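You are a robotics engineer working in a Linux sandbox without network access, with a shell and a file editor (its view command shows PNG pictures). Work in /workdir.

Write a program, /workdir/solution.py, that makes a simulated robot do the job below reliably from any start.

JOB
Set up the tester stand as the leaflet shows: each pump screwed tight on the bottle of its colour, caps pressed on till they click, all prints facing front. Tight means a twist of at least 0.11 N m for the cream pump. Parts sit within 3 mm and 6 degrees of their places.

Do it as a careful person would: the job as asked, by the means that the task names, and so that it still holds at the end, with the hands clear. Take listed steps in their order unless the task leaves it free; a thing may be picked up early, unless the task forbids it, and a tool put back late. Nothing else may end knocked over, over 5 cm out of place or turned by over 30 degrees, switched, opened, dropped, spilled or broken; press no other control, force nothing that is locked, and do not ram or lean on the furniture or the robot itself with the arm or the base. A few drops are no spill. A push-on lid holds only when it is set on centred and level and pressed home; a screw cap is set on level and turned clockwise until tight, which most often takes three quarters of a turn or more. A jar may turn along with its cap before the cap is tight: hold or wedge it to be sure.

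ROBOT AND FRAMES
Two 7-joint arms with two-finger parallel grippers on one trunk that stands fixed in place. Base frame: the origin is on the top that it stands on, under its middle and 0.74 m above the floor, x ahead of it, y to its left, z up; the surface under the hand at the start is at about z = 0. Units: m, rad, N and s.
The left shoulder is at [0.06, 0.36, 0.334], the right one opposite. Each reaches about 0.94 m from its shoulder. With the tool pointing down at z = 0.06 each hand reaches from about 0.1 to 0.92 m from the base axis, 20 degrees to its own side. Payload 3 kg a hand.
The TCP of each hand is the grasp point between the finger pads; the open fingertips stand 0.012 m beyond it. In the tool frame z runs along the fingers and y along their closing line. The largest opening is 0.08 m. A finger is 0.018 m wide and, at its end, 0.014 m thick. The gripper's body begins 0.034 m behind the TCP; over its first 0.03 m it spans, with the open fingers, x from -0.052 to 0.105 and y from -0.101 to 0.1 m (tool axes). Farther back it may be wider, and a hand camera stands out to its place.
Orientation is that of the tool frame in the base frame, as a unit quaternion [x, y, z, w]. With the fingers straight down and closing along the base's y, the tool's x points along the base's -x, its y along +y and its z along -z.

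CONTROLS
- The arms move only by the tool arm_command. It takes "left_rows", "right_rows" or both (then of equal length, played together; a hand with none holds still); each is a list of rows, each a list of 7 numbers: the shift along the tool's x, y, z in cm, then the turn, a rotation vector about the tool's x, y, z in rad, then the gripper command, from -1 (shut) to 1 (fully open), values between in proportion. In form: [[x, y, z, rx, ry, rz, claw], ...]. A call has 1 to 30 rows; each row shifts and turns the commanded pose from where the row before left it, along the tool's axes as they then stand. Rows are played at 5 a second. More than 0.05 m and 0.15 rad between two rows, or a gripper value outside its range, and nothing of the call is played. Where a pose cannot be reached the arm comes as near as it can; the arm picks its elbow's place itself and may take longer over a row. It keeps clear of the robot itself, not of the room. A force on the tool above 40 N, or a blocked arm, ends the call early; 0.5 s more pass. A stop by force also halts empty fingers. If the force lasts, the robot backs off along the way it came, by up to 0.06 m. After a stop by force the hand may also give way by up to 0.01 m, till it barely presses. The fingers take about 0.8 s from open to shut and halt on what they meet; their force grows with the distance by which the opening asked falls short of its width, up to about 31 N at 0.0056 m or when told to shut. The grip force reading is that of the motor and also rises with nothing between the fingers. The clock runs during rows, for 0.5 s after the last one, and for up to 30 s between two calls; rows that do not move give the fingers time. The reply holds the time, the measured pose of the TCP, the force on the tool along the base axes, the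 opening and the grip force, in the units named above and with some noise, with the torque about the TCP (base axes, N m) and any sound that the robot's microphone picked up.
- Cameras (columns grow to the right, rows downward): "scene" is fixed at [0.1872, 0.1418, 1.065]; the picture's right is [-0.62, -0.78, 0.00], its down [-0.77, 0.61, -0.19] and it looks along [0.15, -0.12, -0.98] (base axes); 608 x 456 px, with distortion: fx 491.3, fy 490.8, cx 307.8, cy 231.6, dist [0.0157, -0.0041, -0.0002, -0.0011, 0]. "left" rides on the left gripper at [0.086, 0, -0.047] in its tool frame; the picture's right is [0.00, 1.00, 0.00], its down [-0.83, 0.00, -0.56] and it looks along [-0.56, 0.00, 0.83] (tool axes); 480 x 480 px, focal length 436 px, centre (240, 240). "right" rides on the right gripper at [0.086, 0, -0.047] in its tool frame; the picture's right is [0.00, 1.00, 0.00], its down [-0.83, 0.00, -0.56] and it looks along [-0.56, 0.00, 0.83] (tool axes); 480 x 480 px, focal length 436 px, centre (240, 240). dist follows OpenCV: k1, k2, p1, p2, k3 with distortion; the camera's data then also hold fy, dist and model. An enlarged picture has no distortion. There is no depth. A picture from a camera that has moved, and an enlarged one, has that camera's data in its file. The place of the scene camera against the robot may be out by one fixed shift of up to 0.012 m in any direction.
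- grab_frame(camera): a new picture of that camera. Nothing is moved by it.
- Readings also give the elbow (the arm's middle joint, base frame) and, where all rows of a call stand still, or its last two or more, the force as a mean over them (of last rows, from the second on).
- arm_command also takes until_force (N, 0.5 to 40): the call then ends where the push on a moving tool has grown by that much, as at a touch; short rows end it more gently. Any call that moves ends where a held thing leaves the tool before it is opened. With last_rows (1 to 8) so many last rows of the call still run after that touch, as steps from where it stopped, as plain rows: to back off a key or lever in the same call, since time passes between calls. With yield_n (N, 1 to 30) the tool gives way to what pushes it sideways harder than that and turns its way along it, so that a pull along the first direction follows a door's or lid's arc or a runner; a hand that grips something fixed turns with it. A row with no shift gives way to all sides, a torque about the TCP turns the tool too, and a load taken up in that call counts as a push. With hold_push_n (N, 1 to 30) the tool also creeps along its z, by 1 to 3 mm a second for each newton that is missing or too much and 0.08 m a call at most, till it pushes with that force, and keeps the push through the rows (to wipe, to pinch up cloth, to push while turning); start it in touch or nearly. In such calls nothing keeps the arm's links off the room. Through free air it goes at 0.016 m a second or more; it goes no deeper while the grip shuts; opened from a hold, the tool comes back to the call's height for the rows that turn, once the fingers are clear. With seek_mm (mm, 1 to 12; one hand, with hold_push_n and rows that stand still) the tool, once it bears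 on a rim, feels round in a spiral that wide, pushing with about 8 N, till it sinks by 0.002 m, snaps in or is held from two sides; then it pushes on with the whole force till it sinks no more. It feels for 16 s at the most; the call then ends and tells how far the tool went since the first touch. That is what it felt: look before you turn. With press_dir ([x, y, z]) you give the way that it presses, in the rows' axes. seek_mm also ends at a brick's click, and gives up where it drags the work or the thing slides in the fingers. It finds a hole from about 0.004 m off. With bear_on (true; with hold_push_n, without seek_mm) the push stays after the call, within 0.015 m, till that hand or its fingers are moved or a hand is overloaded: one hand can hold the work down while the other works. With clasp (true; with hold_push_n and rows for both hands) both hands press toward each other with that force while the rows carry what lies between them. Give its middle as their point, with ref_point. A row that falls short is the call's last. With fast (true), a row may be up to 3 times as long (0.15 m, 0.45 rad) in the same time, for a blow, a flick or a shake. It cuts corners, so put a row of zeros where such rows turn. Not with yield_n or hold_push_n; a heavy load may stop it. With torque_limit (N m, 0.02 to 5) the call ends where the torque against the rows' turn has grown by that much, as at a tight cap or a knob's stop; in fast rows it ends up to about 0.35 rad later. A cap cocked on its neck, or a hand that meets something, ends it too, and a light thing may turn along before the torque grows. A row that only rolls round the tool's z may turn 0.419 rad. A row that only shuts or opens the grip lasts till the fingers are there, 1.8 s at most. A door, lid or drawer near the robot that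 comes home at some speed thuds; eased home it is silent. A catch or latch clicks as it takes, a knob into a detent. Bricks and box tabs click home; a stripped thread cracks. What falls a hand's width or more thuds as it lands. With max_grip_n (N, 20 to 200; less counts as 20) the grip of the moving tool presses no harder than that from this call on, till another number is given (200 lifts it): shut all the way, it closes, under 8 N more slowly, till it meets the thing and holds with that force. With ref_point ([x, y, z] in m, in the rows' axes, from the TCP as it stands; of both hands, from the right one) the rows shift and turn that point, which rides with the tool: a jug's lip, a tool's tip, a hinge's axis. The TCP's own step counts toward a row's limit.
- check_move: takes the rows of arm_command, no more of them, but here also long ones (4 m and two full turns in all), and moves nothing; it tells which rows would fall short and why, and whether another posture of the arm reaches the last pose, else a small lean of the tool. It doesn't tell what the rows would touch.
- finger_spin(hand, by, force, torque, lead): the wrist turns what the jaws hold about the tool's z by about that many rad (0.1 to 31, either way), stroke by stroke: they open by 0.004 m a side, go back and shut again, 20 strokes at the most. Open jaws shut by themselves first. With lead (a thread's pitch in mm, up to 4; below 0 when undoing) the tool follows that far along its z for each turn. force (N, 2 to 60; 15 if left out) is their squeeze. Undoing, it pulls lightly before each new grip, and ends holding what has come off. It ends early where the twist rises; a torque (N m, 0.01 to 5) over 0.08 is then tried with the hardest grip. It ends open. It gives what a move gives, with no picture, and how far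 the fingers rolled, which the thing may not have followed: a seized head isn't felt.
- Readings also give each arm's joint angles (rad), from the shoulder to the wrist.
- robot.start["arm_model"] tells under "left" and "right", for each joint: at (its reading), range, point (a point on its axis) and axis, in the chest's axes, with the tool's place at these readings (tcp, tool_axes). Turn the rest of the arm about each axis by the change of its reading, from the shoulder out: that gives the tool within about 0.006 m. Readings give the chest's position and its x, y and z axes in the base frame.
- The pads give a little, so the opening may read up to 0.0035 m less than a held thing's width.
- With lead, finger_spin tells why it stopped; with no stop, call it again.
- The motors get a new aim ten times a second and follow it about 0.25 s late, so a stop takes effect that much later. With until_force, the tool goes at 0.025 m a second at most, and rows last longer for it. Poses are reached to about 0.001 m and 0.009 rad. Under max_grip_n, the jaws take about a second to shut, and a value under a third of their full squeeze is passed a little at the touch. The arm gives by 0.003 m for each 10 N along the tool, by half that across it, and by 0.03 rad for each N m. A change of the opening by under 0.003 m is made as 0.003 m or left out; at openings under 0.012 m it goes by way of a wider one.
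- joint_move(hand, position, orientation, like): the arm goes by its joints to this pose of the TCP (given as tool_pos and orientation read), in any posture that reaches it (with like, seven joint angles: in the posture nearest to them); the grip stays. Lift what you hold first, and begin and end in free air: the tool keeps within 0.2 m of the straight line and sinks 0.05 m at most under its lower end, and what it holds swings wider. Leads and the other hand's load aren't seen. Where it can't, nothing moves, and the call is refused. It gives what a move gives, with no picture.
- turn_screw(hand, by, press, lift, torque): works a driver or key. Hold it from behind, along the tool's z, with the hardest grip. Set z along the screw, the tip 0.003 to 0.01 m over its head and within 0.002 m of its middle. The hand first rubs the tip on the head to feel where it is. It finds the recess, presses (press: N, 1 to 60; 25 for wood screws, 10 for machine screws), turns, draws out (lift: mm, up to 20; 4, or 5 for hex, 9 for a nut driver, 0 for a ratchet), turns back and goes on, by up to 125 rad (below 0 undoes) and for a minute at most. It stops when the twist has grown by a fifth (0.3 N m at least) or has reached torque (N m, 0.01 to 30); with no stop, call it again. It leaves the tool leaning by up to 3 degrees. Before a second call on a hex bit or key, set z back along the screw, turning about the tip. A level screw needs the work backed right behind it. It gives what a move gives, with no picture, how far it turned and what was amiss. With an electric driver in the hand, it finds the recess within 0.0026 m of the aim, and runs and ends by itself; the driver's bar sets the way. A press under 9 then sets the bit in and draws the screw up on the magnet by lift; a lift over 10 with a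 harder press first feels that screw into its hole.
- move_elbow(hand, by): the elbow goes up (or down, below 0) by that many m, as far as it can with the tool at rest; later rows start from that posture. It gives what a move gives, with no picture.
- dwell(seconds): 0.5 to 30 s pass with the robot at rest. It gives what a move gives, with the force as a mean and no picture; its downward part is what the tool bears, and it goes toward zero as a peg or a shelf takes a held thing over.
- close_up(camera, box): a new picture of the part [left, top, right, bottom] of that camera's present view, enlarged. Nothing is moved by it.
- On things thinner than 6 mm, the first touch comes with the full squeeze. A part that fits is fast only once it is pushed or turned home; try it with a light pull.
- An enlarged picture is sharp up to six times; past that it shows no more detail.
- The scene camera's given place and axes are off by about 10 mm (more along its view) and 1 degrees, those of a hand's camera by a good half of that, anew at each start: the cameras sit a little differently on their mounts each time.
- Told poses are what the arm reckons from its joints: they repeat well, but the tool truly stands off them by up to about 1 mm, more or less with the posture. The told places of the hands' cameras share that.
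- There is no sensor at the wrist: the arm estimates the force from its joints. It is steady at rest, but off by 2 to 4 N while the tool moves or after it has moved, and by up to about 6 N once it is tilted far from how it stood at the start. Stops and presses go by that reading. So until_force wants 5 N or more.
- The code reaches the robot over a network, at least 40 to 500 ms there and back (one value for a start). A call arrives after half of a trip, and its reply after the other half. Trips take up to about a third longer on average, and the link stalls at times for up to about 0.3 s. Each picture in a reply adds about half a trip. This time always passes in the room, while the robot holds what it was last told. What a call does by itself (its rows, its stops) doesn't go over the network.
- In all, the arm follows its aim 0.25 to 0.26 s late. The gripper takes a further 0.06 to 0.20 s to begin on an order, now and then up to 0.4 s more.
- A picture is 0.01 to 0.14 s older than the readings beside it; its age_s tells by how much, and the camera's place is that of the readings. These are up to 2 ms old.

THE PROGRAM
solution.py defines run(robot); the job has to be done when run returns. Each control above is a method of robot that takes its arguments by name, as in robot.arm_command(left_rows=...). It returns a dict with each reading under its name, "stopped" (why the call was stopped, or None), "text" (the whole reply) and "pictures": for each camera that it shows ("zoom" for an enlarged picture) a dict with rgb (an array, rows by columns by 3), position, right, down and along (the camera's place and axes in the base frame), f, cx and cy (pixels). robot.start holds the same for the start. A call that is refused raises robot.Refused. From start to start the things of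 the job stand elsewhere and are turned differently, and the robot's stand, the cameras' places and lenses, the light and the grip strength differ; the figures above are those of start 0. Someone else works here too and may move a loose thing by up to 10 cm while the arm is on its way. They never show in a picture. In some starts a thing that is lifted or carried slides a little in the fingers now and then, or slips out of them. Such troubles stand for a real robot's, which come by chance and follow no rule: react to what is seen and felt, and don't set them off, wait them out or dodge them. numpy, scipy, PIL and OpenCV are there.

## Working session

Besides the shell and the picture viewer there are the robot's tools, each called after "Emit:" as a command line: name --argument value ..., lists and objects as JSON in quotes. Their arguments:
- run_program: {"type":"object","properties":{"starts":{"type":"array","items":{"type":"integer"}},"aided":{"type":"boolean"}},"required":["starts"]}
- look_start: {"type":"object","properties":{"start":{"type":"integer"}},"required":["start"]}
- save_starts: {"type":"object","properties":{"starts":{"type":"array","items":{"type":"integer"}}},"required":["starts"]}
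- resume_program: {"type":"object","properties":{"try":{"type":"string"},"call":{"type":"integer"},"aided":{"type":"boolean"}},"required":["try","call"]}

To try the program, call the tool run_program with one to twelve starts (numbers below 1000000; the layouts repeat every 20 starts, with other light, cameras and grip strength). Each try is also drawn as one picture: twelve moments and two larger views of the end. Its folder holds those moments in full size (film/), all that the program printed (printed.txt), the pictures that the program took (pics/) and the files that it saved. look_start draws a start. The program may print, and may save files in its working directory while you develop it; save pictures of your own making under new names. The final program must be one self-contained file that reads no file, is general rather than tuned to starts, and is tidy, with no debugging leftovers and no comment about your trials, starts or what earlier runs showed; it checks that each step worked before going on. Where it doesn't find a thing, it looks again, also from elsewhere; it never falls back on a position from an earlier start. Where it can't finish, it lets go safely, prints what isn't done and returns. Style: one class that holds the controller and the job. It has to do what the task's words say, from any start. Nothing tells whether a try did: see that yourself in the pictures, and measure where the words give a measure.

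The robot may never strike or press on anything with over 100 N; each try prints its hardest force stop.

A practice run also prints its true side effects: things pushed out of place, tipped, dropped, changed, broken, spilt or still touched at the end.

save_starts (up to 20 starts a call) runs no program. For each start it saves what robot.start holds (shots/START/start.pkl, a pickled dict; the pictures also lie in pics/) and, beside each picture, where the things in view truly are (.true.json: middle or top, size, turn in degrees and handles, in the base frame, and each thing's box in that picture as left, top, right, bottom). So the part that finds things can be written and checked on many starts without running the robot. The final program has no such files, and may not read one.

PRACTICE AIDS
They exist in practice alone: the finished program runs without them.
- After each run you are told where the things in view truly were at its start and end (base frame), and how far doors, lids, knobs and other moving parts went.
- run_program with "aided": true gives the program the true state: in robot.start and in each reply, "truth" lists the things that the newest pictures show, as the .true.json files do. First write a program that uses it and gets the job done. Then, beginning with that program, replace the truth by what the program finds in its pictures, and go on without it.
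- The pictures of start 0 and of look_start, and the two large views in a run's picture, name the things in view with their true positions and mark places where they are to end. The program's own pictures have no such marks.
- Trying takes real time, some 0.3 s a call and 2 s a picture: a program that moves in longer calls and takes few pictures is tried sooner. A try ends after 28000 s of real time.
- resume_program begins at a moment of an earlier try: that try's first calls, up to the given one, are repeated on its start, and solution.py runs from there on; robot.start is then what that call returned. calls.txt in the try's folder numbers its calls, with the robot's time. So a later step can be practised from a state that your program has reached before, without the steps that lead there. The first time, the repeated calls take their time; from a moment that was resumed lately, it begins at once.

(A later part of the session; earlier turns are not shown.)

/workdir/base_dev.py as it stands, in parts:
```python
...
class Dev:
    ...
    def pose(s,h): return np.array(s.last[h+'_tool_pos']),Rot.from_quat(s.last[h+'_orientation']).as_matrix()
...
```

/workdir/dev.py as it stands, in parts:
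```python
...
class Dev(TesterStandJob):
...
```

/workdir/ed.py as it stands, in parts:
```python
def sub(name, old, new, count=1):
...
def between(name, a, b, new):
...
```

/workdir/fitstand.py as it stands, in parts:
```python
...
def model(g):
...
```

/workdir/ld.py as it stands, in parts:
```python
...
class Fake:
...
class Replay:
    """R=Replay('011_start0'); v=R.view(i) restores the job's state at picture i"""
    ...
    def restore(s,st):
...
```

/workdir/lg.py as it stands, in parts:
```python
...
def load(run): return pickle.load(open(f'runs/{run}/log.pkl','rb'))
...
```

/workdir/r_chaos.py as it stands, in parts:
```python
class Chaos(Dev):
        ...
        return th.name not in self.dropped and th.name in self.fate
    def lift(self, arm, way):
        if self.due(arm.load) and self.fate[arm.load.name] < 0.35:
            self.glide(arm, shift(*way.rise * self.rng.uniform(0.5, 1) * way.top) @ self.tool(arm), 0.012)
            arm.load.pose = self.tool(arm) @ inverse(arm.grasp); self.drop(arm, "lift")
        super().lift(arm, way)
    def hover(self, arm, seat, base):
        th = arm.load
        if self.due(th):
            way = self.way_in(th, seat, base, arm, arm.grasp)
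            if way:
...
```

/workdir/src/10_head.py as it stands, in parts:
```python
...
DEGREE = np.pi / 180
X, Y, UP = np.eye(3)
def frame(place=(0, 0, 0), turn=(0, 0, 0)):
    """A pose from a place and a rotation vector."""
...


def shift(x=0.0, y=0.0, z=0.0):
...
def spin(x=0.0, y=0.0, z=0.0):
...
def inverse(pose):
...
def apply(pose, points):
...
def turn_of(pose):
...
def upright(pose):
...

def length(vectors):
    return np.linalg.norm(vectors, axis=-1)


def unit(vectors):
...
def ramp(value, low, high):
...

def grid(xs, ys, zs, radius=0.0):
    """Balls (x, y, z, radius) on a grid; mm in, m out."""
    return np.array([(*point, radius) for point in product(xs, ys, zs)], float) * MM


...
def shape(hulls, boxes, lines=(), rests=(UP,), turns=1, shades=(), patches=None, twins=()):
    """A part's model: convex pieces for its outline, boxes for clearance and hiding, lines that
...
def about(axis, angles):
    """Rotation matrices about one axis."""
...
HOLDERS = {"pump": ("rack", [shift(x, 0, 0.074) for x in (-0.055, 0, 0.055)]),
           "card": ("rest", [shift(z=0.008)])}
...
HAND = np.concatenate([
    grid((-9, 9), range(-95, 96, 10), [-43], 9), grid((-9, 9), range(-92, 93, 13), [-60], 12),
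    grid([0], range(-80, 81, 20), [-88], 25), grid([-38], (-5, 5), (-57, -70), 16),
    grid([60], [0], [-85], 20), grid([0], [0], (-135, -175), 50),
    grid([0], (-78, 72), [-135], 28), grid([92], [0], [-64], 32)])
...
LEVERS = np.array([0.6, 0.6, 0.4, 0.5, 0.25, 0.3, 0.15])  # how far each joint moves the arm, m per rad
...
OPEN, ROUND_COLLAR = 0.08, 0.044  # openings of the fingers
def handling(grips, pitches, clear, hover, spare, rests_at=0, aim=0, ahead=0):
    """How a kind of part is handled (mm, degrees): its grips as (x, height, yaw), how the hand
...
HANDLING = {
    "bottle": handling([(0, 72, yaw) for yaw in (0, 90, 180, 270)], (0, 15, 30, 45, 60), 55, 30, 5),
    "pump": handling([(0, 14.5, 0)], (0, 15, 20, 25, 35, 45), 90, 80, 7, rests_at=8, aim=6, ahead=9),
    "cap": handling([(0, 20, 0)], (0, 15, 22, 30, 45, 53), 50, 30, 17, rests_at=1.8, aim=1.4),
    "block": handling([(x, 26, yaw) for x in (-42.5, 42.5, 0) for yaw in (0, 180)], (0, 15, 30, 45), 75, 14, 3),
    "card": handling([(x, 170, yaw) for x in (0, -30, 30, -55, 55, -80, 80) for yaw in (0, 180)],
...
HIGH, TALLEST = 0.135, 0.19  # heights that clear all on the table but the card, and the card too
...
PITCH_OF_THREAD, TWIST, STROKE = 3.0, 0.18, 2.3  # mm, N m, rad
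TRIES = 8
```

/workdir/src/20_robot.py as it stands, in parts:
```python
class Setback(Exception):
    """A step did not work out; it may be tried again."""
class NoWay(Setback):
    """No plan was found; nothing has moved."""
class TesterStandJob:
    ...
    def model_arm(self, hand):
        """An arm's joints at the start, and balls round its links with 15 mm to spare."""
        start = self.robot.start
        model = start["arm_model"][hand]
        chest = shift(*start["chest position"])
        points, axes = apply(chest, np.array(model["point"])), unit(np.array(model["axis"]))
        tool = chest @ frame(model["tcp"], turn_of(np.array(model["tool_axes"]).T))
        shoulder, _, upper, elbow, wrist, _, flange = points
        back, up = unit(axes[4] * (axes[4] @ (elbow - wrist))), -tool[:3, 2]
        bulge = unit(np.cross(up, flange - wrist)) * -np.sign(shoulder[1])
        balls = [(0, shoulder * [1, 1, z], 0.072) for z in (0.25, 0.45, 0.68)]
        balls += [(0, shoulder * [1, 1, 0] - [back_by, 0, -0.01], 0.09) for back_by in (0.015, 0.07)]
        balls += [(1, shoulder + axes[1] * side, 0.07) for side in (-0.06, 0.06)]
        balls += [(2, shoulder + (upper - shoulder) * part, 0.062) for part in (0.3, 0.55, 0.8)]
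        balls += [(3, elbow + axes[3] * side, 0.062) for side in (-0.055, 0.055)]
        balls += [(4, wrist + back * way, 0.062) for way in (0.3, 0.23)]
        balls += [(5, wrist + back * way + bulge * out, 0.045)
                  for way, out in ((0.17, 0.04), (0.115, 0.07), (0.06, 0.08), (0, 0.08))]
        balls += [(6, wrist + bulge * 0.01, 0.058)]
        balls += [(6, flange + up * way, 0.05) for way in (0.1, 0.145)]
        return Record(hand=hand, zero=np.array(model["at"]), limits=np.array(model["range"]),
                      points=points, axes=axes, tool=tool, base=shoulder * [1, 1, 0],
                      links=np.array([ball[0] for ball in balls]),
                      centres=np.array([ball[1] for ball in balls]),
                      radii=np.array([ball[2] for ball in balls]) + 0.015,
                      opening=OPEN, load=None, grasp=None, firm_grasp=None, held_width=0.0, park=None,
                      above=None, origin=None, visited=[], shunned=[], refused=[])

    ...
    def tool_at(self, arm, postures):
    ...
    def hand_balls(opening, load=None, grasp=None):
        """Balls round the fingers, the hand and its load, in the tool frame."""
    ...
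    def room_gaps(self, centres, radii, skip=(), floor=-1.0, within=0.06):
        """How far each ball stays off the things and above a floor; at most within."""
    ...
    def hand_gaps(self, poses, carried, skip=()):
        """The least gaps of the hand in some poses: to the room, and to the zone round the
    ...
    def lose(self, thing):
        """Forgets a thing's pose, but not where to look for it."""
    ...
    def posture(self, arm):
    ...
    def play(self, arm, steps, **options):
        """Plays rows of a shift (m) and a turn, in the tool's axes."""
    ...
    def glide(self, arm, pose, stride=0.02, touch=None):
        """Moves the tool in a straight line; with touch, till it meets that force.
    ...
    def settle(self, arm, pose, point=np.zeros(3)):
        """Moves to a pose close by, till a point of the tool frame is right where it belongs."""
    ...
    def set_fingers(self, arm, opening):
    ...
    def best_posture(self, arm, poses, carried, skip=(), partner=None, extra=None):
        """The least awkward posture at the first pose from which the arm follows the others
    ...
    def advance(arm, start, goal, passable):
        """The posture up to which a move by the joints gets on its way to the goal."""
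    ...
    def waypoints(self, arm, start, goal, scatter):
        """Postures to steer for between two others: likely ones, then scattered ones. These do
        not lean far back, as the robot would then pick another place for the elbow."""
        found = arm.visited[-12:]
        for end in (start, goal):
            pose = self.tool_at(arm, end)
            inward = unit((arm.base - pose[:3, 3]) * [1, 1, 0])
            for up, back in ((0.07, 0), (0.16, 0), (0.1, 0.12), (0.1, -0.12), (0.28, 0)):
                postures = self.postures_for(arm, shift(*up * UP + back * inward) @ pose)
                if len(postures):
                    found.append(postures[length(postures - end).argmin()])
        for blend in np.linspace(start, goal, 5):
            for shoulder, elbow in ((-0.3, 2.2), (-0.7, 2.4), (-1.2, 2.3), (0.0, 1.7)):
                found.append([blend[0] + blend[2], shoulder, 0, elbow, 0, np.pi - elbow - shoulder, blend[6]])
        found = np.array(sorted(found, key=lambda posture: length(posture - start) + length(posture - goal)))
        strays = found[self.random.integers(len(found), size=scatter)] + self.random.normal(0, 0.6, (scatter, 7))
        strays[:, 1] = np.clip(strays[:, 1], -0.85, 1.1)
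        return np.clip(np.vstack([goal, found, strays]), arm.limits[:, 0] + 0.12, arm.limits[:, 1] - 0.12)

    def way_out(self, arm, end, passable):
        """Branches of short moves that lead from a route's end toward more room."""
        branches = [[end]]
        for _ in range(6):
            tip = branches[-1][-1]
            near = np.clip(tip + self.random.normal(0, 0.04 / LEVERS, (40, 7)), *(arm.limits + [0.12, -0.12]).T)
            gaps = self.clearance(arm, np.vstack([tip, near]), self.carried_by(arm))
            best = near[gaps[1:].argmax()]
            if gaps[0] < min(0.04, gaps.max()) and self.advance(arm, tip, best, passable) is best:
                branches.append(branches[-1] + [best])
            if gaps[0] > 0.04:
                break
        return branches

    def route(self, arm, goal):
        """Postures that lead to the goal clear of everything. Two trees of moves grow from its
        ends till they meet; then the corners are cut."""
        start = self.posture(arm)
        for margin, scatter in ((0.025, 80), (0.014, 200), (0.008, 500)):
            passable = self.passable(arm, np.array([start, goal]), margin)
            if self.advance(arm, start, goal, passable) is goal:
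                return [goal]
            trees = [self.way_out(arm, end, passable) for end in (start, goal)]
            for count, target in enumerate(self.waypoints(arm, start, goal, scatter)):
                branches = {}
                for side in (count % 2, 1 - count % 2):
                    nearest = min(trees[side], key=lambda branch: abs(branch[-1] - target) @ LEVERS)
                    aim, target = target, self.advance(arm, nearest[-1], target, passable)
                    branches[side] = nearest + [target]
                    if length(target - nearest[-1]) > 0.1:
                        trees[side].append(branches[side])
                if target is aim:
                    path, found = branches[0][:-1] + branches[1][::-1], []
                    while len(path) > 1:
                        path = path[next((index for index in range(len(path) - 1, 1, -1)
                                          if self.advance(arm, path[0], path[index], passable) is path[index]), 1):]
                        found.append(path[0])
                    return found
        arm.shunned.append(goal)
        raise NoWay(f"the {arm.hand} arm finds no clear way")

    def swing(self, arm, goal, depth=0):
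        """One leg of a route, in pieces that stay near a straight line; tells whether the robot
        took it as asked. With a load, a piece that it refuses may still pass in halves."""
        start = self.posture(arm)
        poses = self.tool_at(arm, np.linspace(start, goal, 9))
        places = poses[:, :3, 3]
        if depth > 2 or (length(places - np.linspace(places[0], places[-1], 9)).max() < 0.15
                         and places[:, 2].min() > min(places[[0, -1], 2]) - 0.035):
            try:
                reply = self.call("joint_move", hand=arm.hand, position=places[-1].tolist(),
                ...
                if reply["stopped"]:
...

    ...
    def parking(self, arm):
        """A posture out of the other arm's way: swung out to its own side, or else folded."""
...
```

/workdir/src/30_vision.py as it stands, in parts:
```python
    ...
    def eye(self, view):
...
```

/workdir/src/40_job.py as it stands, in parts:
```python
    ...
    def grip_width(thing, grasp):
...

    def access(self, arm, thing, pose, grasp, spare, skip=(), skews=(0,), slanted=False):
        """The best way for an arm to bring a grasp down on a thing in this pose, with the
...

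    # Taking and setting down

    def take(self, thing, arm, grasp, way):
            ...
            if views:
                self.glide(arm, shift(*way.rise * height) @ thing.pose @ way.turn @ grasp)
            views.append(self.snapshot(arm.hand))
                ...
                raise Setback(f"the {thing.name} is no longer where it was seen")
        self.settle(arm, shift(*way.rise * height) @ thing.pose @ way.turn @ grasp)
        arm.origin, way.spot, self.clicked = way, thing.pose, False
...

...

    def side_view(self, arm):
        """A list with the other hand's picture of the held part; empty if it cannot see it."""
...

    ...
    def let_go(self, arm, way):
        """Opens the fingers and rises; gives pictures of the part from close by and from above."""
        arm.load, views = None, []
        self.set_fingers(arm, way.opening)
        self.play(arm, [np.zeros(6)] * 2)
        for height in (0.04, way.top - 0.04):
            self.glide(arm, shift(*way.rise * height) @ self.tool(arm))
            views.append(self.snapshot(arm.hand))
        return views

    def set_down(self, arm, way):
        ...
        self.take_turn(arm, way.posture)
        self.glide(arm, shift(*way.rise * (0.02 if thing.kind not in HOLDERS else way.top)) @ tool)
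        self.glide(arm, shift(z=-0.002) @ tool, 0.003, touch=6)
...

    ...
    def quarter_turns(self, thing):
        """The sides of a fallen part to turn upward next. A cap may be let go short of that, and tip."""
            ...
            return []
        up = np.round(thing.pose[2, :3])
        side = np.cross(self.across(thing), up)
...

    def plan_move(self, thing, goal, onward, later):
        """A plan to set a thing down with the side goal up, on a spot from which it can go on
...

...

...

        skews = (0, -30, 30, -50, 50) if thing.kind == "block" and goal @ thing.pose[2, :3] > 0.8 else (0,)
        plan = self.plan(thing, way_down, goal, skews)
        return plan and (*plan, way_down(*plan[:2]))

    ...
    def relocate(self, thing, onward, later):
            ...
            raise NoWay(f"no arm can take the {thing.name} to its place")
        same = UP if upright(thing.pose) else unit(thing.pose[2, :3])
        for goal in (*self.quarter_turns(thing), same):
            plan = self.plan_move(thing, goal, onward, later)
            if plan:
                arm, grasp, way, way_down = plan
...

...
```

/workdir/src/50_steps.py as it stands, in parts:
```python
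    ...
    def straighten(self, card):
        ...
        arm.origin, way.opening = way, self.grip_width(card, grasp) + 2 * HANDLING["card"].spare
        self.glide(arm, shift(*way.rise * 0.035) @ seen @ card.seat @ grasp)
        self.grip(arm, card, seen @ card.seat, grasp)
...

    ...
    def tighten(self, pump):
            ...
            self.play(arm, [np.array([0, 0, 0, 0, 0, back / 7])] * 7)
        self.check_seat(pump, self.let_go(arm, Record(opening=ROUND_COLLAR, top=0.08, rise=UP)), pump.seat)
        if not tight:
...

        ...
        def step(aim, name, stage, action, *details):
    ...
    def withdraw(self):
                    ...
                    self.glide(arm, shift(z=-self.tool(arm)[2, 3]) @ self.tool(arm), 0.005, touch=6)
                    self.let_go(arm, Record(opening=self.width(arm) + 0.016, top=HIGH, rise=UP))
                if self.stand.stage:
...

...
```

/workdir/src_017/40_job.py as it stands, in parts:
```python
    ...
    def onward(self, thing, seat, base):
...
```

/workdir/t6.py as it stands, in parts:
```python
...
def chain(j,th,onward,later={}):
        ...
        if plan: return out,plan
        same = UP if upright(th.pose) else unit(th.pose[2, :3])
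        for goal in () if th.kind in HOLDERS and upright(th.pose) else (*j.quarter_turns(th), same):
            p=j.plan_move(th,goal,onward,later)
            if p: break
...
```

```bash
cd /workdir && for s in 2044 2046 2052; do grep -B3 -A1 "passed its limit" runs/030_start$s/moves.txt | sed 's/<[a-z_<]*//' | cut -c1-190; echo; done; grep -h -A12 "DROP cap" runs/030_start2055/notes.txt | grep -v load | cut -c1-170 | tail -22
```

```text
64 141s p23 r arm_c set_fingers [0.24, -0.0454, 0.1479] F [1.9, -0.5, -1.4] w 0.0  
65 143s p23 r arm_c glide [0.2396, -0.0467, 0.0656] F [0.7, 0.6, -1.1] w 0.0  
66 144s p23 r arm_c glide [0.2401, -0.0459, 0.0532] F [0.7, 0.0, 0.0] w 0.0  
67 146s p23 r arm_c glide [0.2401, -0.0461, 0.0461] F [-0.2, -0.7, -0.2] w 0.0 stopped in row 6 (right hand): the force on the tool passed its limit at 40 N (the reading 
68 147s p23 r arm_c set_fingers [0.2402, -0.046, 0.0465] F [-0.5, -0.3, 0.6] w 0.0081  
--
71 158s p23 r arm_c set_fingers [0.2403, -0.0458, 0.148] F [0.1, 0.1, -0.9] w 0.0  
72 160s p23 r arm_c glide [0.2394, -0.0462, 0.0656] F [-0.2, 1.0, 0.1] w 0.0  
73 161s p23 r arm_c glide [0.2396, -0.0462, 0.0535] F [1.4, 0.8, 0.3] w 0.0  
74 163s p23 r arm_c glide [0.2403, -0.0452, 0.0462] F [0.9, 0.1, -0.3] w 0.0 stopped in row 7 (right hand): the force on the tool passed its limit at 52 N (the reading 
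75 164s p23 r arm_c set_fingers [0.2401, -0.0456, 0.0467] F [0.1, 0.7, 0.9] w 0.0 stopped in row 1 (right hand): the force on the tool passed its limit at 40 N (the reading 
76 172s p23 r joint swing [0.2406, -0.046, 0.1486] F [0.4, 0.5, -2.4] w 0.0  
--
78 175s p23 r arm_c glide [0.2394, -0.0461, 0.0652] F [0.3, 0.7, -1.2] w 0.0  
79 176s p23 r arm_c glide [0.2397, -0.0458, 0.0544] F [0.6, -0.4, -1.3] w 0.0  
80 178s p23 r arm_c glide [0.2398, -0.045, 0.0461] F [-1.0, 0.9, 1.2] w 0.0 stopped in row 6 (right hand): the force on the tool changed by as much as was asked; the  
81 180s p23 r arm_c drag [0.2213, -0.0356, 0.0461] F [0.2, -1.3, 0.1] w 0.0 stopped in row 6 (right hand): the force on the tool passed its limit at 40 N (the reading 
82 192s p23 r joint swing [0.2215, -0.0357, 0.1161] F [1.0, 0.0, 0.5] w 0.0  

188 381s p52 l arm_c set_fingers [0.3193, 0.3395, 0.1487] F [1.2, 0.1, 0.6] w 0.0  
189 383s p52 l arm_c glide [0.3197, 0.3399, 0.0661] F [0.4, 0.5, 0.9] w 0.0  
190 384s p52 l arm_c glide [0.3195, 0.3395, 0.0542] F [1.3, 0.1, 1.0] w 0.0  
191 386s p52 l arm_c glide [0.32, 0.3404, 0.0472] F [-0.2, -0.7, 2.3] w 0.0 stopped in row 6 (left hand): the force on the tool passed its limit at 50 N (the readings 
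192 387s p52 l arm_c set_fingers [0.3202, 0.3406, 0.0474] F [0.4, -0.6, 0.1] w 0.008  

122 278s p38 r arm_c set_fingers [0.4604, 0.0603, 0.1485] F [0.9, 0.9, -2.8] w 0.0  
123 280s p38 r arm_c glide [0.4609, 0.0597, 0.065] F [-1.2, 1.4, -1.2] w 0.0  
124 281s p38 r arm_c glide [0.4604, 0.0592, 0.0532] F [-1.4, 1.2, 0.4] w 0.0  
125 283s p38 r arm_c glide [0.4603, 0.0603, 0.0463] F [0.8, 2.7, 0.7] w 0.002 stopped in row 7 (right hand): the force on the tool passed its limit at 40 N (the reading 
126 284s p38 r arm_c set_fingers [0.4602, 0.0604, 0.0462] F [0.5, 1.3, -0.1] w 0.0101  
--
141 323s p40 r arm_c glide [0.5157, 0.0084, 0.0652] F [1.1, 0.8, -0.6] w 0.0  
142 324s p40 r arm_c glide [0.5152, 0.0087, 0.0538] F [1.8, 2.5, -0.3] w 0.0  
143 326s p40 r arm_c glide [0.5153, 0.0088, 0.046] F [0.1, 0.4, -0.6] w 0.0 stopped in row 7 (right hand): the force on the tool changed by as much as was asked; the  
144 334s p40 r arm_c drag [0.4262, 0.1615, 0.0465] F [1.4, 0.4, 1.3] w 0.0 stopped in row 30 (right hand): the force on the tool passed its limit at 40 N (the readin 
145 336s p40 r joint swing [0.4596, 0.0598, 0.1477] F [0.8, 2.0, -1.4] w 0.0  
--
204 506s p50 l arm_c glide [0.2543, -0.0342, 0.0755] F [1.4, -0.6, 0.9] w 0.0  
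205 508s p50 l arm_c glide [0.2535, -0.0353, 0.0627] F [0.3, -2.1, 1.7] w 0.0  
206 510s p50 l arm_c glide [0.2539, -0.0358, 0.0579] F [0.4, -0.8, 1.8] w 0.0 stopped in row 6 (left hand): the force on the tool changed by as much as was asked; the c 
207 511s p50 l arm_c drag [0.254, -0.0354, 0.0575] F [-0.4, -1.0, 0.6] w 0.0 stopped in row 1 (left hand): the force on the tool passed its limit at 40 N (the readings 
208 519s p50 l joint swing [0.2542, -0.1653, 0.1467] F [-0.3, 0.0, 1.3] w 0.0  

[527 1121s p121]    drag cap 1 right [[0.17, -0.02, 0.04], [0.2, -0.05, 0.04]]
[538 1153s p123]    locate cap 1 ('up [ 1. -0. -0.] merit 0.79', 'err [-0.1  0.4 -0.5] tilt 90.0/90')
[540 1156s p124]    drag cap 1 right [[0.17, -0.02, 0.04], [0.21, -0.04, 0.04]]
[551 1187s p126]    locate cap 1 ('up [ 1. -0. -0.] merit 0.79', 'err [-0.4 -0.  -0.5] tilt 90.0/90')
[553 1189s p127]    drag cap 1 left [[0.19, -0.03, 0.04], [0.2, -0.07, 0.04]]
[570 1242s p129]    locate cap 1 ('up [ 1.  0. -0.] merit 0.70', 'err [ 0.6 -0.1 -0.5] tilt 90.0/90')
[570 1242s p129]    drag cap 1 left [[0.18, -0.05, 0.04], [0.22, -0.03, 0.04]]
[587 1294s p131]    locate cap 1 ('up [ 1. -0. -0.] merit 0.74', 'err [ 0.3 -0.6 -0.5] tilt 90.0/90')
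[589 1297s p132]    drag cap 1 right [[0.16, -0.04, 0.04], [0.2, -0.05, 0.04]]
--
[742 1618s p166] DROP cap 2 way from [ 0.26 -0.13  0.23]
[742 1618s p166] SETBACK dropped
[744 1620s p166] heard thud
[747 1629s p168]    locate cap 2 ('up [0. 0. 1.] merit 0.80', 'err [-0.5 -0.4 -0.5] tilt 0.0/0')
[747 1629s p168]    locate cap 3 False
[749 1634s p169]    locate cap 3 False
[763 1667s p176]    locate cap 3 False
[777 1698s p183]    locate cap 3 False
[791 1727s p190]    locate cap 3 False
[791 1727s p190]    take cap 2 right up [0. 0. 1.] grasp [ 0.  0. 22.] [ 0.26  0.   -0.97] cost 4.0 top 0.050 votes [ 0. -2.]
[803 1773s p192] REFUSED joint_move it found no way there; nothing moved
[805 1781s p192] REFUSED joint_move it found no way there; nothing moved
```

```bash
cd /workdir && ls runs/*/log.pkl | tr '\n' ' '; cat > t72.py <<'EOF'
# loaded routes: stats and cases
from ld import *
cases=[]
for f in sorted(glob.glob('runs/027*/log.pkl')+glob.glob('runs/032*/log.pkl')):
    try: R=Replay(f.split('/')[1])
    except Exception as e: continue
    j=R.j; cur=None; out=[]
    for c in R.d['calls']:
        loaded=c['control']=='joint_move' and ('hover' in c['by'] or 'set_down' in c['by']) and 'look_at' not in c['by'] and c['reply'][c['hand']+'_grasp_force']>10 and c['reply'][c['hand']+'_gripper_width']>.001
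        if loaded:
            cur=cur or dict(run=f.split('/')[1],hand=c['hand'],p=c['p'],q=[c['before']]); cur['q'].append(np.array(c['reply'][c['hand']+'_joint angles'])); cur['reply']=c['reply']
        elif cur and c['by']!='REFUSED':
            a=j.arms[cur['hand']]; q=np.array(cur['q']); P=j.tool_at(a,np.linspace(q[:-1],q[1:],8,axis=1).reshape(-1,7))[:,:3,3]
            out.append(f"{length(np.diff(P,axis=0)).sum():.1f}/{length(P[-1]-P[0]):.1f}z{P[:,2].max()*100:.0f}")
            if cur['p']<len(R.log): cur['state']=R.log[cur['p']]['state']; cur['start']=R.d['start']; cases.append(cur)
            cur=None
    print(f.split('/')[1],' '.join(out))
pickle.dump(cases,open('routes.pkl','wb'))
EOF
OMP_NUM_THREADS=1 timeout 560 python t72.py
```

```text
runs/004_start0/log.pkl runs/005_start0/log.pkl runs/006_start0/log.pkl runs/008_start0/log.pkl runs/009_start0/log.pkl runs/010_start0/log.pkl runs/011_start0/log.pkl runs/011_start12/log.pkl runs/011_start15/log.pkl runs/011_start7/log.pkl runs/012_start0/log.pkl runs/012_start1/log.pkl runs/012_start10/log.pkl runs/012_start17/log.pkl runs/012_start4/log.pkl runs/012_start8/log.pkl runs/013_start1/log.pkl runs/013_start9/log.pkl runs/014_start0/log.pkl runs/015_start0/log.pkl runs/015_start2/log.pkl runs/015_start3/log.pkl runs/015_start5/log.pkl runs/016_start0/log.pkl runs/016_start3/log.pkl runs/016_start6/log.pkl runs/016_start7/log.pkl runs/016_start8/log.pkl runs/016_start9/log.pkl runs/017_start11/log.pkl runs/017_start12/log.pkl runs/017_start13/log.pkl runs/017_start15/log.pkl runs/017_start17/log.pkl runs/017_start18/log.pkl runs/017_start19/log.pkl runs/017_start4/log.pkl runs/017_start5/log.pkl runs/017_start9/log.pkl runs/018_start20/log.pkl runs/018_start22/log.pkl runs/018_start23/log.pkl runs/018_start25/log.pkl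 runs/018_start27/log.pkl runs/018_start32/log.pkl runs/018_start34/log.pkl runs/018_start37/log.pkl runs/019_start33/log.pkl runs/021_start1008/log.pkl runs/021_start1009/log.pkl runs/021_start1011/log.pkl runs/021_start1013/log.pkl runs/021_start1016/log.pkl runs/021_start1019/log.pkl runs/022_start1001/log.pkl runs/022_start1002/log.pkl runs/022_start1004/log.pkl runs/022_start1009/log.pkl runs/022_start1015/log.pkl runs/022_start2001/log.pkl runs/023_start1001/log.pkl runs/023_start1002/log.pkl runs/023_start1011/log.pkl runs/024_start1007/log.pkl runs/024_start1010/log.pkl runs/024_start1013/log.pkl runs/024_start1015/log.pkl runs/024_start1016/log.pkl runs/024_start1017/log.pkl runs/024_start1018/log.pkl runs/027_start2020/log.pkl runs/027_start2022/log.pkl runs/027_start2024/log.pkl runs/027_start2025/log.pkl runs/027_start2026/log.pkl runs/027_start2028/log.pkl runs/027_start2029/log.pkl runs/027_start2031/log.pkl runs/027_start2032/log.pkl runs/027_start2034/log.pkl runs/029_start2034/log.pkl runs/030_start2042/log.pkl runs/032_start2060/log.pkl runs/032_start2061/log.pkl runs/032_start2069/log.pkl runs/032_start2079/log.pkl 027_start2020 0.2/0.2z21 0.4/0.4z21 0.5/0.4z28 0.3/0.3z23 0.2/0.2z23 0.1/0.1z23 0.3/0.3z21 0.3/0.3z21 1.0/0.6z48
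027_start2022 0.6/0.3z31 0.4/0.4z21 0.5/0.3z24 0.5/0.5z25 0.3/0.3z23 0.3/0.3z23 0.4/0.4z21 0.2/0.2z21 0.3/0.3z21 0.2/0.1z23 0.4/0.3z31
027_start2024 0.5/0.2z41 0.6/0.4z26 0.3/0.3z23 0.4/0.4z24 0.2/0.2z23 0.2/0.2z23 0.5/0.5z21 0.3/0.3z21 0.3/0.3z21 0.2/0.2z22 0.2/0.2z20 0.3/0.3z31
027_start2025 0.2/0.2z21 0.3/0.3z21 0.4/0.3z23 0.5/0.5z26 0.3/0.3z23 0.5/0.2z30 0.4/0.3z21 0.3/0.3z21 0.5/0.3z22 0.5/0.2z19 0.3/0.2z40
027_start2026 0.2/0.2z22 0.5/0.5z21 0.3/0.3z23 0.4/0.4z23 0.3/0.3z23 0.2/0.2z23 0.3/0.3z21 0.3/0.3z21 0.3/0.3z21 0.5/0.2z41 0.2/0.2z34
027_start2028 0.2/0.2z21 0.5/0.4z28 0.3/0.3z22 0.4/0.4z24 0.2/0.2z23 0.3/0.2z33 0.4/0.3z23 0.3/0.3z21 0.3/0.3z21 0.4/0.2z27 0.2/0.2z32
027_start2029 
027_start2031 0.5/0.3z28 0.7/0.5z37 0.3/0.3z25 0.4/0.4z23 0.2/0.2z23 0.2/0.2z23 0.5/0.5z21 0.4/0.3z21 0.3/0.3z21 0.5/0.2z29 0.4/0.4z31
027_start2032 1.1/0.8z41 0.7/0.6z28
027_start2034 0.3/0.3z22 0.6/0.5z21 0.3/0.3z21 0.4/0.4z23 0.3/0.3z25 0.2/0.2z23 0.3/0.3z21 0.5/0.3z31 0.2/0.2z21 0.1/0.1z16 0.3/0.3z34 0.0/0.0z31
032_start2060 0.2/0.2z21 0.4/0.4z21 0.6/0.4z37 0.3/0.3z24 0.2/0.2z23 0.1/0.1z23 0.3/0.3z21 0.3/0.3z21 0.3/0.3z21 0.2/0.2z16 0.3/0.3z34
032_start2061 0.9/0.7z27 0.3/0.2z29 0.4/0.4z21 0.4/0.3z23 0.4/0.4z26 0.2/0.2z23 0.2/0.2z23 0.4/0.4z22 0.8/0.4z25 0.3/0.3z22 0.0/0.0z21 0.5/0.4z24 0.3/0.3z33
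032_start2069 0.6/0.4z32 0.8/0.3z33 0.0/0.0z23 1.7/0.5z86 0.4/0.3z21 0.4/0.4z23 0.2/0.2z23 0.2/0.2z24 0.3/0.3z23 0.3/0.3z21 0.3/0.3z21 0.1/0.1z23 0.6/0.1z24 2.3/0.8z86 2.5/0.6z95 0.3/0.3z30
032_start2079 0.3/0.3z29 0.7/0.4z37 0.0/0.0z22 0.8/0.5z31 1.0/0.6z48 0.6/0.5z29 1.3/0.4z31 0.5/0.5z28 0.3/0.3z23 0.3/0.2z23 0.4/0.4z21 0.3/0.3z21 0.2/0.2z21 0.4/0.1z23 0.3/0.3z31
```

```bash
cd /workdir && rm -f runs/00*/log.pkl.bak; cp -r src src_032; cat > t73.py <<'EOF'
from ld import *
def setup(c):
    R=Replay.__new__(Replay); R.fake=Fake(c['start']); R.j=j=Dev(R.fake); j.readings=dict(c['reply']); R.restore(c['state']); a=j.arms[c['hand']]
    j.readings[a.hand+'_joint angles']=c['q'][0]; j.floor=0
    return j,a
def stat(j,a,q):
    q=np.array(q); P=j.tool_at(a,np.linspace(q[:-1],q[1:],8,axis=1).reshape(-1,7))[:,:3,3]
    return length(np.diff(P,axis=0)).sum(),P[:,2].max()
if __name__=='__main__':
  for i,c in enumerate(pickle.load(open('routes.pkl','rb'))):
    j,a=setup(c); L,z=stat(j,a,c['q'])
    if z>.35: print(i,c['run'][-4:],a.hand,a.load and a.load.name,f'{L:.1f} z{z:.2f}',len(c['q'])-1,c['q'][0].round(1),c['q'][-1].round(1))
EOF
OMP_NUM_THREADS=1 timeout 560 python t73.py
```

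```text
8 2020 left None 1.0 z0.48 2 [0.8 0.8 0.3 1.4 0.1 1.7 0.5] [ 0.3 -0.2 -0.5  2.7  0.2  0.9 -2.7]
20 2024 left green bottle 0.5 z0.41 2 [ 1.2 -0.2  0.2  2.6  0.4  0.8 -2.1] [ 2.   0.3 -0.9  2.2 -0.   0.9  1.9]
42 2025 right card 0.3 z0.40 2 [ 0.6  0.5  0.4  1.3 -0.2  1.3 -0.8] [-1.   0.6  1.8  2.3 -0.6  1.1 -0.4]
52 2026 right block 0.5 z0.41 2 [ 1.2  0.1  0.1  2.4 -0.   0.6 -0.4] [ 1.2 -0.  -0.2  2.7 -0.8  0.4 -3. ]
66 2031 left pink bottle 0.7 z0.37 2 [-1.1 -0.3  0.1  2.7  0.1  0.7 -3.2] [ 0.5 -0.4 -0.   2.9 -0.   0.7 -2.6]
76 2032 right None 1.1 z0.41 2 [ 0.6  0.2  0.7  2.4 -0.2  0.6 -1.6] [-0.6 -0.1 -0.   2.7 -0.   0.5 -3. ]
92 2060 left orange bottle 0.6 z0.37 4 [-1.3 -1.   1.1  2.8  0.9  1.4 -0.2] [-0.7  0.5  1.6  2.4 -0.4  1.   1.1]
117 2069 left pink bottle 1.7 z0.86 5 [ 1.2 -1.1  1.3  2.7  0.6  1.4 -1.2] [ 1.2  0.2 -0.   2.1 -0.5  1.1 -0.9]
127 2069 left None 2.3 z0.86 5 [ 0.6  0.8  0.7  1.5 -0.1  0.2 -0.6] [ 2.4  0.4  0.3  2.  -0.4  1.5 -0.2]
128 2069 left block 2.5 z0.95 7 [ 1.4 -1.   1.4  2.8  1.2  1.1  1.8] [ 1.4  0.4 -0.2  1.9 -0.3  0.9 -2.5]
131 2079 left pink bottle 0.7 z0.37 3 [-1.2 -1.1  1.2  2.8  1.1  1.2  1. ] [ 0.4 -0.   0.5  2.5  0.   0.7 -2.3]
134 2079 left None 1.0 z0.48 3 [-1.5  0.7  1.2  2.3  0.5  0.   1.5] [ 0.3  0.   0.3  1.7  0.   1.4 -1.4]
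```

```bash
cd /workdir && cat ed.py && cat > e1.py <<'EOF'
from ed import *
between(R,'    def route(self, arm, goal):','    def swing(self','''    def effort(self, arm, path):
        """The length of a path of postures; a load counts for more the higher it is carried."""
        postures = np.linspace(path[:-1], path[1:], 7, axis=1).reshape(-1, 7)
        places = self.tool_at(arm, postures)[:, :3, 3]
        risk = bool(arm.load) * (1 + np.maximum(places[1:, 2] - 0.2, 0) / 0.05)
        return length(np.diff(places, axis=0)) @ risk + 0.3 * (abs(np.diff(path, axis=0)) @ LEVERS + 0.1).sum()

    def shortened(self, arm, path, passable):
        """A path without the corners that it does not need; with a load, the others are drawn in."""
        path = list(path)
        for turn in range(25 if arm.load else 1):
            index = 1
            while index < len(path) - 1:
                before, corner, after = path[index - 1:index + 2]
                nearer = corner + self.random.random((8, 7)) ** 3 * ((before + after) / 2 - corner)
                nearer = np.clip(nearer + self.random.normal(0, 0.02 / LEVERS, (8, 7)), *arm.easy_limits.T)
                options = [[before, after]] + [[before, other, after] for other in (nearer if turn else ())]
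                efforts = [self.effort(arm, option) for option in (*options, [before, corner, after])]
                for option in (options[k] for k in np.argsort(efforts)[:4] if efforts[k] < efforts[-1]):
                    if all(self.advance(arm, *leg, passable) is leg[1] for leg in zip(option, option[1:])):
                        path[index - 1:index + 2] = option
                        break
                index += path[index] is not after
        return path

    def route(self, arm, goal):
        """Postures that lead to the goal clear of everything. Two trees of moves grow from its
        ends till they meet; with a load, the best of a few such meetings is taken."""
        start, paths = self.posture(arm), []
        for margin, scatter in ((0.025, 80), (0.014, 200), (0.008, 500)):
            passable = self.passable(arm, np.array([start, goal]), margin)
            if self.advance(arm, start, goal, passable) is goal:
                return [goal]
            trees = [self.way_out(arm, end, passable) for end in (start, goal)]
            for count, target in enumerate(self.waypoints(arm, start, goal, scatter)):
                branches = {}
                for side in (count % 2, 1 - count % 2):
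                    nearest = min(trees[side], key=lambda branch: abs(branch[-1] - target) @ LEVERS)
                    aim, target = target, self.advance(arm, nearest[-1], target, passable)
                    branches[side] = nearest + [target]
                    if length(target - nearest[-1]) > 0.1:
                        trees[side].append(branches[side])
                if target is aim:
                    paths.append(self.shortened(arm, branches[0][:-1] + branches[1][::-1], passable))
                    if not arm.load or len(paths) % 3 == 0:
                        break
            best = min(paths, key=partial(self.effort, arm), default=None)
            if best and (not arm.load or margin < 0.02 or self.effort(arm, best) < 1 + self.effort(arm, [start, goal])):
                return best[1:]
        arm.shunned.append(goal)
        raise NoWay(f"the {arm.hand} arm finds no clear way")

''')
sub(R,'''limits=np.array(model["range"]),
''','''limits=np.array(model["range"]),
                      easy_limits=np.array(model["range"]) + [0.12, -0.12],
''')
sub(R,"arm.limits[:, 0] + 0.12, arm.limits[:, 1] - 0.12)","*arm.easy_limits.T)")
sub(R,"*(arm.limits + [0.12, -0.12]).T)","*arm.easy_limits.T)")
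EOF
python e1.py; cat > t74.py <<'EOF'
from t73 import *
for i,c in enumerate(pickle.load(open('routes.pkl','rb'))):
    j,a=setup(c); L,z=stat(j,a,c['q'])
    if z>.3 and a.load:
        t=time.time()
        try: p=[c['q'][0]]+j.route(a,c['q'][-1]); r='%.1f z%.2f'%stat(j,a,p)+f' legs {len(p)-1}'
        except Setback as e: r=str(e)
        print(i,a.load.name,f'{L:.1f} z{z:.2f}',len(c['q'])-1,'->',r,f'{time.time()-t:.1f}s')
EOF
OMP_NUM_THREADS=1 timeout 560 python t74.py
```

```text
def sub(name, old, new, count=1):
    p='/workdir/src/'+name; s=open(p).read()
    assert s.count(old)==count, (name, s.count(old), old[:60]); open(p,'w').write(s.replace(old,new))
def between(name, a, b, new):
    p='/workdir/src/'+name; s=open(p).read(); i=s.index(a); k=s.index(b,i) if b else len(s)
    open(p,'w').write(s[:i]+new+s[k:])
H,R,V,J,S='10_head.py','20_robot.py','30_vision.py','40_job.py','50_steps.py'
9 green bottle 0.6 z0.31 4 -> 0.3 z0.21 legs 2 1.9s
19 card 0.4 z0.31 1 -> 0.4 z0.31 legs 1 0.0s
20 green bottle 0.5 z0.41 2 -> 0.2 z0.21 legs 2 2.8s
31 card 0.3 z0.31 1 -> 0.3 z0.31 legs 1 0.0s
42 card 0.3 z0.40 2 -> 0.2 z0.34 legs 2 4.5s
52 block 0.5 z0.41 2 -> 0.2 z0.16 legs 2 1.4s
53 card 0.2 z0.34 1 -> 0.2 z0.34 legs 1 0.0s
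59 orange pump 0.3 z0.33 1 -> 0.3 z0.33 legs 1 0.0s
64 card 0.2 z0.32 1 -> 0.2 z0.32 legs 1 0.0s
66 pink bottle 0.7 z0.37 2 -> 0.5 z0.21 legs 2 2.3s
75 card 0.4 z0.31 1 -> 0.4 z0.31 legs 1 0.0s
85 cap 2 0.5 z0.31 2 -> 0.3 z0.21 legs 2 1.2s
88 card 0.3 z0.34 1 -> 0.3 z0.34 legs 1 0.0s
89 card 0.0 z0.31 1 -> 0.0 z0.31 legs 1 0.0s
92 orange bottle 0.6 z0.37 4 -> 0.4 z0.21 legs 2 7.1s
100 card 0.3 z0.34 1 -> 0.3 z0.34 legs 1 0.0s
113 card 0.3 z0.33 1 -> 0.3 z0.33 legs 1 0.1s
115 green bottle 0.8 z0.33 3 -> 0.3 z0.21 legs 2 2.6s
117 pink bottle 1.7 z0.86 5 -> 0.7 z0.36 legs 4 16.8s
128 block 2.5 z0.95 7 -> 0.9 z0.41 legs 4 7.5s
129 card 0.3 z0.30 1 -> 0.3 z0.30 legs 1 0.0s
131 pink bottle 0.7 z0.37 3 -> 0.4 z0.21 legs 2 3.3s
136 orange bottle 1.3 z0.31 5 -> 0.6 z0.20 legs 3 9.6s
144 card 0.3 z0.31 1 -> 0.3 z0.31 legs 1 0.1s
```

```bash
cd /workdir && cat > e2.py <<'EOF'
from ed import *
between(J,'    def access(self','    # Taking and setting down','''    def rough_grasps(self, thing):
        """Grasps that merely get hold of a thing in an awkward place, the surest first. Each comes
        with the turn that the closing fingers give the thing, and with how far they must open."""
        low, high = thing.shape.boxes[0]
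        half, found = (high - low) / 2, []
        for across in np.eye(3)[(abs(thing.pose[2, :3]) < 0.72) & (half < 0.025)]:
            up = unit(thing.pose[2, :3] * (1 - across))
            along = np.eye(3)[(half * (1 - across)).argmax()]
            reach = half @ along - 0.009
            for skew, roll in product((0, -25, 25, -45, 45), (0, -20, 20, -32, 32)):
                twist = spin(z=skew * DEGREE) @ spin(x=roll * DEGREE)
                spare = (half @ across + 0.01 * np.sqrt(1 - twist[1, 1] ** 2)) / twist[1, 1] - half @ across + 0.005
                costs, grasps = [], []
                for pitch, line in product(range(-60, 61, 15), (across, -across)):
                    back = about(across, pitch * DEGREE) @ up
                    turn = frame(turn=turn_of(np.column_stack([np.cross(back, line), line, -back])))
                    for off, out in product(np.linspace(-reach, reach, int(reach / 0.006) * 2 + 3)[1:-1],
                                            (0.002, 0.007) if thing.shape.round else (0.002, 0.007, 0.013)):
                        costs.append((abs(skew) + abs(roll) + abs(pitch) / 2) / 10 + abs(off) / 0.03 + out / 0.01)
                        grasps.append(shift(*low + half + off * along + out * back) @ turn)
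                hand, grasps = self.hand_balls(2 * (half @ across + spare)), np.array(grasps)
                gaps = self.room_gaps(apply(thing.pose @ grasps @ twist, hand[:, :3]), hand[:, 3], floor=0).min(1)
                costs = costs + 500 * np.maximum(0.004 - gaps, 0) + self.random.random(len(gaps))
                found += [(costs[k], grasps[k], grasps[k] @ twist @ inverse(grasps[k]), spare)
                          for k in np.argsort(costs) if gaps[k] > 0.001 and half @ across + spare < OPEN / 2][:12]
        return [choice[1:] for choice in sorted(found, key=lambda choice: choice[0])]

    def access(self, arm, thing, pose, grasp, spare, skip=(), taking=False):
        """The best way for an arm to bring a grasp down on a thing in this pose, with the
        fingers so much wider than it; None if there is none. It comes straight down; to take
        the thing, also slanted along the fingers or, into a holder, with a small step."""
        kind, other = HANDLING[thing.kind], self.other(arm)
        opening = self.grip_width(thing, grasp) + 2 * spare
        hand, loaded = self.hand_balls(opening), self.hand_balls(opening, thing, grasp)
        spins = thing.shape.round and abs(pose[2, 2]) > 0.98
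        turns = np.array([spin(z=yaw * DEGREE) for yaw in range(0, 360 if spins else 1, 10)])
        gaps = self.room_gaps(apply(pose @ turns @ grasp, hand[:, :3]), hand[:, 3], [thing, *skip]).min(1)
        bottom, load, ways = apply(pose, thing.shape.corners)[:, 2].min(), loaded[len(hand):], []
        for tier, top in enumerate((max(HIGH - bottom, kind.clear + 0.03), HIGH + 0.035 - bottom, kind.clear)):
            for turn, bent in product(turns[gaps > 0.001], {False, taking}):
                tool = pose @ turn @ grasp
                over = partial(raised, tool[:3, 2] / min(tool[2, 2], -0.5) if bent and not skip else UP,
                               -0.006 * self.stand.pose[:3, 1] * (bent and bool(skip)))
                line = np.array([over(z) @ tool for z in np.linspace(top, 0, 17)])
                gap, zone = self.hand_gaps(line, hand, [thing, *skip])
                if gap < 0.001 or zone < -0.015 or self.hand_gaps(line[-1:], HAND)[0] < 0.001:
                    continue
                if taking:
                    free = self.room_gaps(apply(line, load[:, :3]), load[:, 3], [thing, *skip])
                    if free.min() < min(free[-1].min(), 0) - 0.002:
                        continue
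                found = self.best_posture(arm, line[::4], loaded, [thing],
                                          None if other.load else self.parking(other))
                if found:
                    cost = found[0] + 250 * max(0.012 - min(gap, zone), 0) + 3 * (zone < 0) + tier / 2 + bent
                    ways.append(Record(cost=cost, posture=found[1], spot=pose, turn=turn, over=over, top=top,
                                       opening=opening))
            if ways:
                return min(ways, key=lambda way: way.cost)
        return None

    def way_in(self, thing, seat, base, arm, grasp):
        return self.access(arm, thing, seat, grasp, HANDLING[thing.kind].spare, [] if base is self.stand else [base])

    def plan(self, thing, onward, goal=UP):
        """The arm, the grasp and the way down to a thing, or None. onward gives the way to its
        next place for an arm and a grasp; there it will have the side goal up."""
        plans, held_by = [], []
        if thing.kind in HOLDERS and upright(thing.pose):
            held_by = [self.things[HOLDERS[thing.kind][0]]]
        for lean, grasps in self.grasps(thing, goal):
            for arm, grasp in product(self.arms.values(), grasps):
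                take = (self.access(arm, thing, thing.pose, grasp, 0.011, held_by, taking=True)
                        or self.access(arm, thing, thing.pose, grasp, 0.004, held_by, taking=True))
                give = take and onward(arm, grasp)
                if give:
                    cost = (take.cost + give.cost + 0.5 * abs(take.posture - give.posture) @ LEVERS
                            + (abs(grasp[0, 3]) + grasp[2, 3] * (thing.kind == "block")) / 0.04
                            + 0.6 * (arm is not self.active) + lean / 12 * upright(thing.pose))
                    plans.append((cost, arm, grasp, take))
            if plans and min(plan[0] for plan in plans) < 5.5 + lean / 8:
                break
        return min(plans, key=lambda plan: plan[0])[1:] if plans else None

    def rough_plan(self, thing, onward):
        """As plan, for a thing that none of the usual grasps reaches."""
        for grasp, turn, spare in self.rough_grasps(thing):
            ways = [(arm, self.access(arm, thing, thing.pose @ turn, grasp, spare, taking=True))
                    for arm in self.arms.values()]
            for arm, way in sorted((found for found in ways if found[1]), key=lambda found: found[1].cost):
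                if onward(arm, grasp):
                    way.turn = turn @ way.turn
                    return arm, grasp, way
        return None

''')
sub(J,'''self.glide(arm, shift(*way.rise * height) @ thing.pose @ way.turn @ grasp)''','''self.glide(arm, way.over(height) @ thing.pose @ way.turn @ grasp)''')
sub(J,'''self.settle(arm, shift(*way.rise * height) @ thing.pose @ way.turn @ grasp)''','''self.settle(arm, way.over(height) @ thing.pose @ way.turn @ grasp)''')
between(J,'    def lift(self','    def side_view','''    def lift(self, arm, way):
        start = self.tool(arm)
        if self.glide(arm, way.over(0.03) @ start, 0.005, touch=15):
            thing, arm.load = arm.load, None
            self.lose(thing)
            raise Setback(f"the {thing.name} is stuck")
        self.glide(arm, way.over(way.top) @ start)

''')
sub(J,'''        arm.load, views = None, []
        self.set_fingers(arm, way.opening)
        self.play(arm, [np.zeros(6)] * 2)
        for height in (0.04, way.top - 0.04):
            self.glide(arm, shift(*way.rise * height) @ self.tool(arm))
''','''        arm.load, views, start = None, [], self.tool(arm)
        self.set_fingers(arm, way.opening)
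        self.play(arm, [np.zeros(6)] * 2)
        for height in (0.04, way.top):
            self.glide(arm, way.over(height) @ start)
''')
sub(J,'''self.glide(arm, shift(*way.rise * (0.02 if thing.kind not in HOLDERS else way.top)) @ tool)''','''self.glide(arm, way.over(0.03) @ tool, 0.012, touch=8 if thing.kind in HOLDERS else None)''')
sub(J,'''        skews = (0, -30, 30, -50, 50) if thing.kind == "block" and goal @ thing.pose[2, :3] > 0.8 else (0,)
        plan = self.plan(thing, way_down, goal, skews)
''','''        plan = self.plan(thing, way_down, goal) or (rough and self.rough_plan(thing, way_down))
''')
sub(J,'def plan_move(self, thing, goal, onward, later):','def plan_move(self, thing, goal, onward, later, rough):')
sub(J,'''        same = UP if upright(thing.pose) else unit(thing.pose[2, :3])
        for goal in (*self.quarter_turns(thing), same):
            plan = self.plan_move(thing, goal, onward, later)
''','''        same = upper_side(thing.pose)
        for goal in (*self.quarter_turns(thing), same):
            plan = self.plan_move(thing, goal, onward, later, rough=goal is same)
''')
sub(J,"up = np.round(thing.pose[2, :3])","up = upper_side(thing.pose)")
sub(H,'''def length(vectors):''','''def upper_side(pose):
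    """The one of a pose's six sides that faces upward most."""
    axis = np.eye(3)[abs(pose[2, :3]).argmax()]
    return axis * np.sign(pose[2, :3] @ axis)


def length(vectors):''')
sub(H,'''def grid(xs''','''def raised(rise, step, height):
    """The shift up to a height along a way that rises so, with a step aside at its lower end."""
    return shift(*rise * height + step * ramp(height, 0, 0.03))


def grid(xs''')
sub(S,"shift(*way.rise * 0.035) @ seen","way.over(0.035) @ seen")
sub(S,"top=0.08, rise=UP)","top=0.08, over=STRAIGHT)")
sub(S,"top=HIGH, rise=UP)","top=HIGH, over=STRAIGHT)")
sub(H,"TRIES = 8","STRAIGHT = partial(raised, UP, 0)\nTRIES = 8")
sub(H,'''"block": handling([(x, 26, yaw) for x in (-42.5, 42.5, 0) for yaw in (0, 180)], (0, 15, 30, 45), 75, 14, 3),''',
'''"block": handling([(*grip, yaw) for grip in ((-42.5, 26), (42.5, 26), (0, 26), (0, 16)) for yaw in (0, 180)],
                      (0, 15, 30, 45), 75, 14, 3),''')
EOF
python e2.py; grep -n "\.rise" src/*.py; sed -i 's/same = UP if upright(th.pose) else unit(th.pose\[2, :3\])/same = upper_side(th.pose)/; s/j.plan_move(th,goal,onward,later)/j.plan_move(th,goal,onward,later,goal is same)/' t6.py; sed -i 's/shift(\*way.rise \* self.rng.uniform(0.5, 1) \* way.top)/way.over(self.rng.uniform(0.5, 1) * way.top)/' r_chaos.py; (OMP_NUM_THREADS=1 timeout 560 python t70.py 1 10 14 16 6 > o1.txt 2>&1 &); OMP_NUM_THREADS=1 timeout 560 python t6.py $(seq 0 19); cat o1.txt
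```

```text
src/40_job.py:287:                    self.rise(arm, way.top - height)
src/40_job.py:447:            self.rise(arm, away[2, 3] - self.tool(arm)[2, 3])
0 77s bot:l0°1+1 bot:l0°1+1 bot:r15°2+2 pum:r0°0+1 pum:r0°1+0 pum:r0°0+1 cap:l0°2+1 cap:l0°2+1 cap:l15°1+1 blo:r0°1+3 car:l0°2+0x-55
1 93s STAGE r[0.0.1.]c1+1 bot:r0°1+1 bot:r0°1+1 ? pum:r25°6+1 r2.3 pum:r15°1+1 pum:r20°3+1 cap:r0°3+1 cap:r0°2+1 cap:r15°1+1 blo:r0°1+5 car:r0°0+0x0
2 60s bot:l30°1+1 bot:l0°1+2 bot:l15°1+1 pum:r0°1+1 pum:r0°0+1 pum:r0°1+0 cap:r0°2+1 cap:l0°3+1 cap:l0°2+1 blo:r0°1+3 car:l0°1+0x0
3 56s bot:l0°2+4 bot:l15°2+1 bot:l15°1+1 pum:r0°1+1 pum:r0°1+1 pum:r0°1+1 cap:r0°2+1 cap:r0°2+1 cap:r0°3+1 blo:r0°9+3 car:l0°1+1x-55
4 62s bot:l15°3+1 bot:r15°3+1 bot:l0°1+1 pum:r0°0+1 pum:r0°1+1 pum:r0°0+1 cap:r0°1+1 cap:r0°1+1 cap:r0°1+0 blo:r0°1+5 car:r0°1+0x-30
5 108s bot:r0°1+1 bot:r0°1+1 bot:r0°1+1 pum:r0°2+0 pum:r0°1+1 pum:r0°1+1 cap:l15°2+1 cap:l15°4+1 cap:r0°5+1 blo:r0°1+5 car:r0°1+1x-80
6 57s bot:r0°1+1 bot:l15°2+2 bot:r0°1+1 pum:r0°1+1 pum:r0°0+0 pum:r0°1+1 cap:l0°2+1 cap:l0°2+1 cap:l0°2+1 ? car:l15°4+1x80
1 r25c5,r15c2,r20c2,r0c0 | r25c5,r15c1,r15c3,r0c0 | FAIL,r15c1,r20c3,r0c0 | FAIL,r15c1,r20c3,r0c0 | r25c5,r15c1,r20c2,r0c0
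10 FAIL,r0c0,r15c2,l0c1 | FAIL,r0c0,r15c2,l0c1 | FAIL,r0c0,r15c2,l0c1 | l20c5,r0c0,r15c1,l0c1 | r20c5,r0c0,r15c1,l0c1
14 r0c0,r25c5,r15c1,l0c2 | r0c0,r25c4,r15c1,l0c1 | r0c1,l25c4,r15c1,l0c1 | r0c1,r25c4,r15c1,l0c1 | r0c0,r25c4,r15c1,l0c1
16 r0c0,l20c3,r0c3,l0c2 | r0c0,r20c3,r0c3,l0c1 | r0c0,l20c3,r0c2,l0c1 | r0c0,r20c3,r0c3,l0c1 | r0c0,r20c3,r0c3,l0c1
6 r0c1,r0c0,r0c1,r0c4 | r0c1,r0c0,r0c1,l15c4 | r0c1,r0c0,r0c1,r15c3 | r0c1,r0c0,r0c1,r15c3 | r0c1,r0c0,r0c1,r0c4
```

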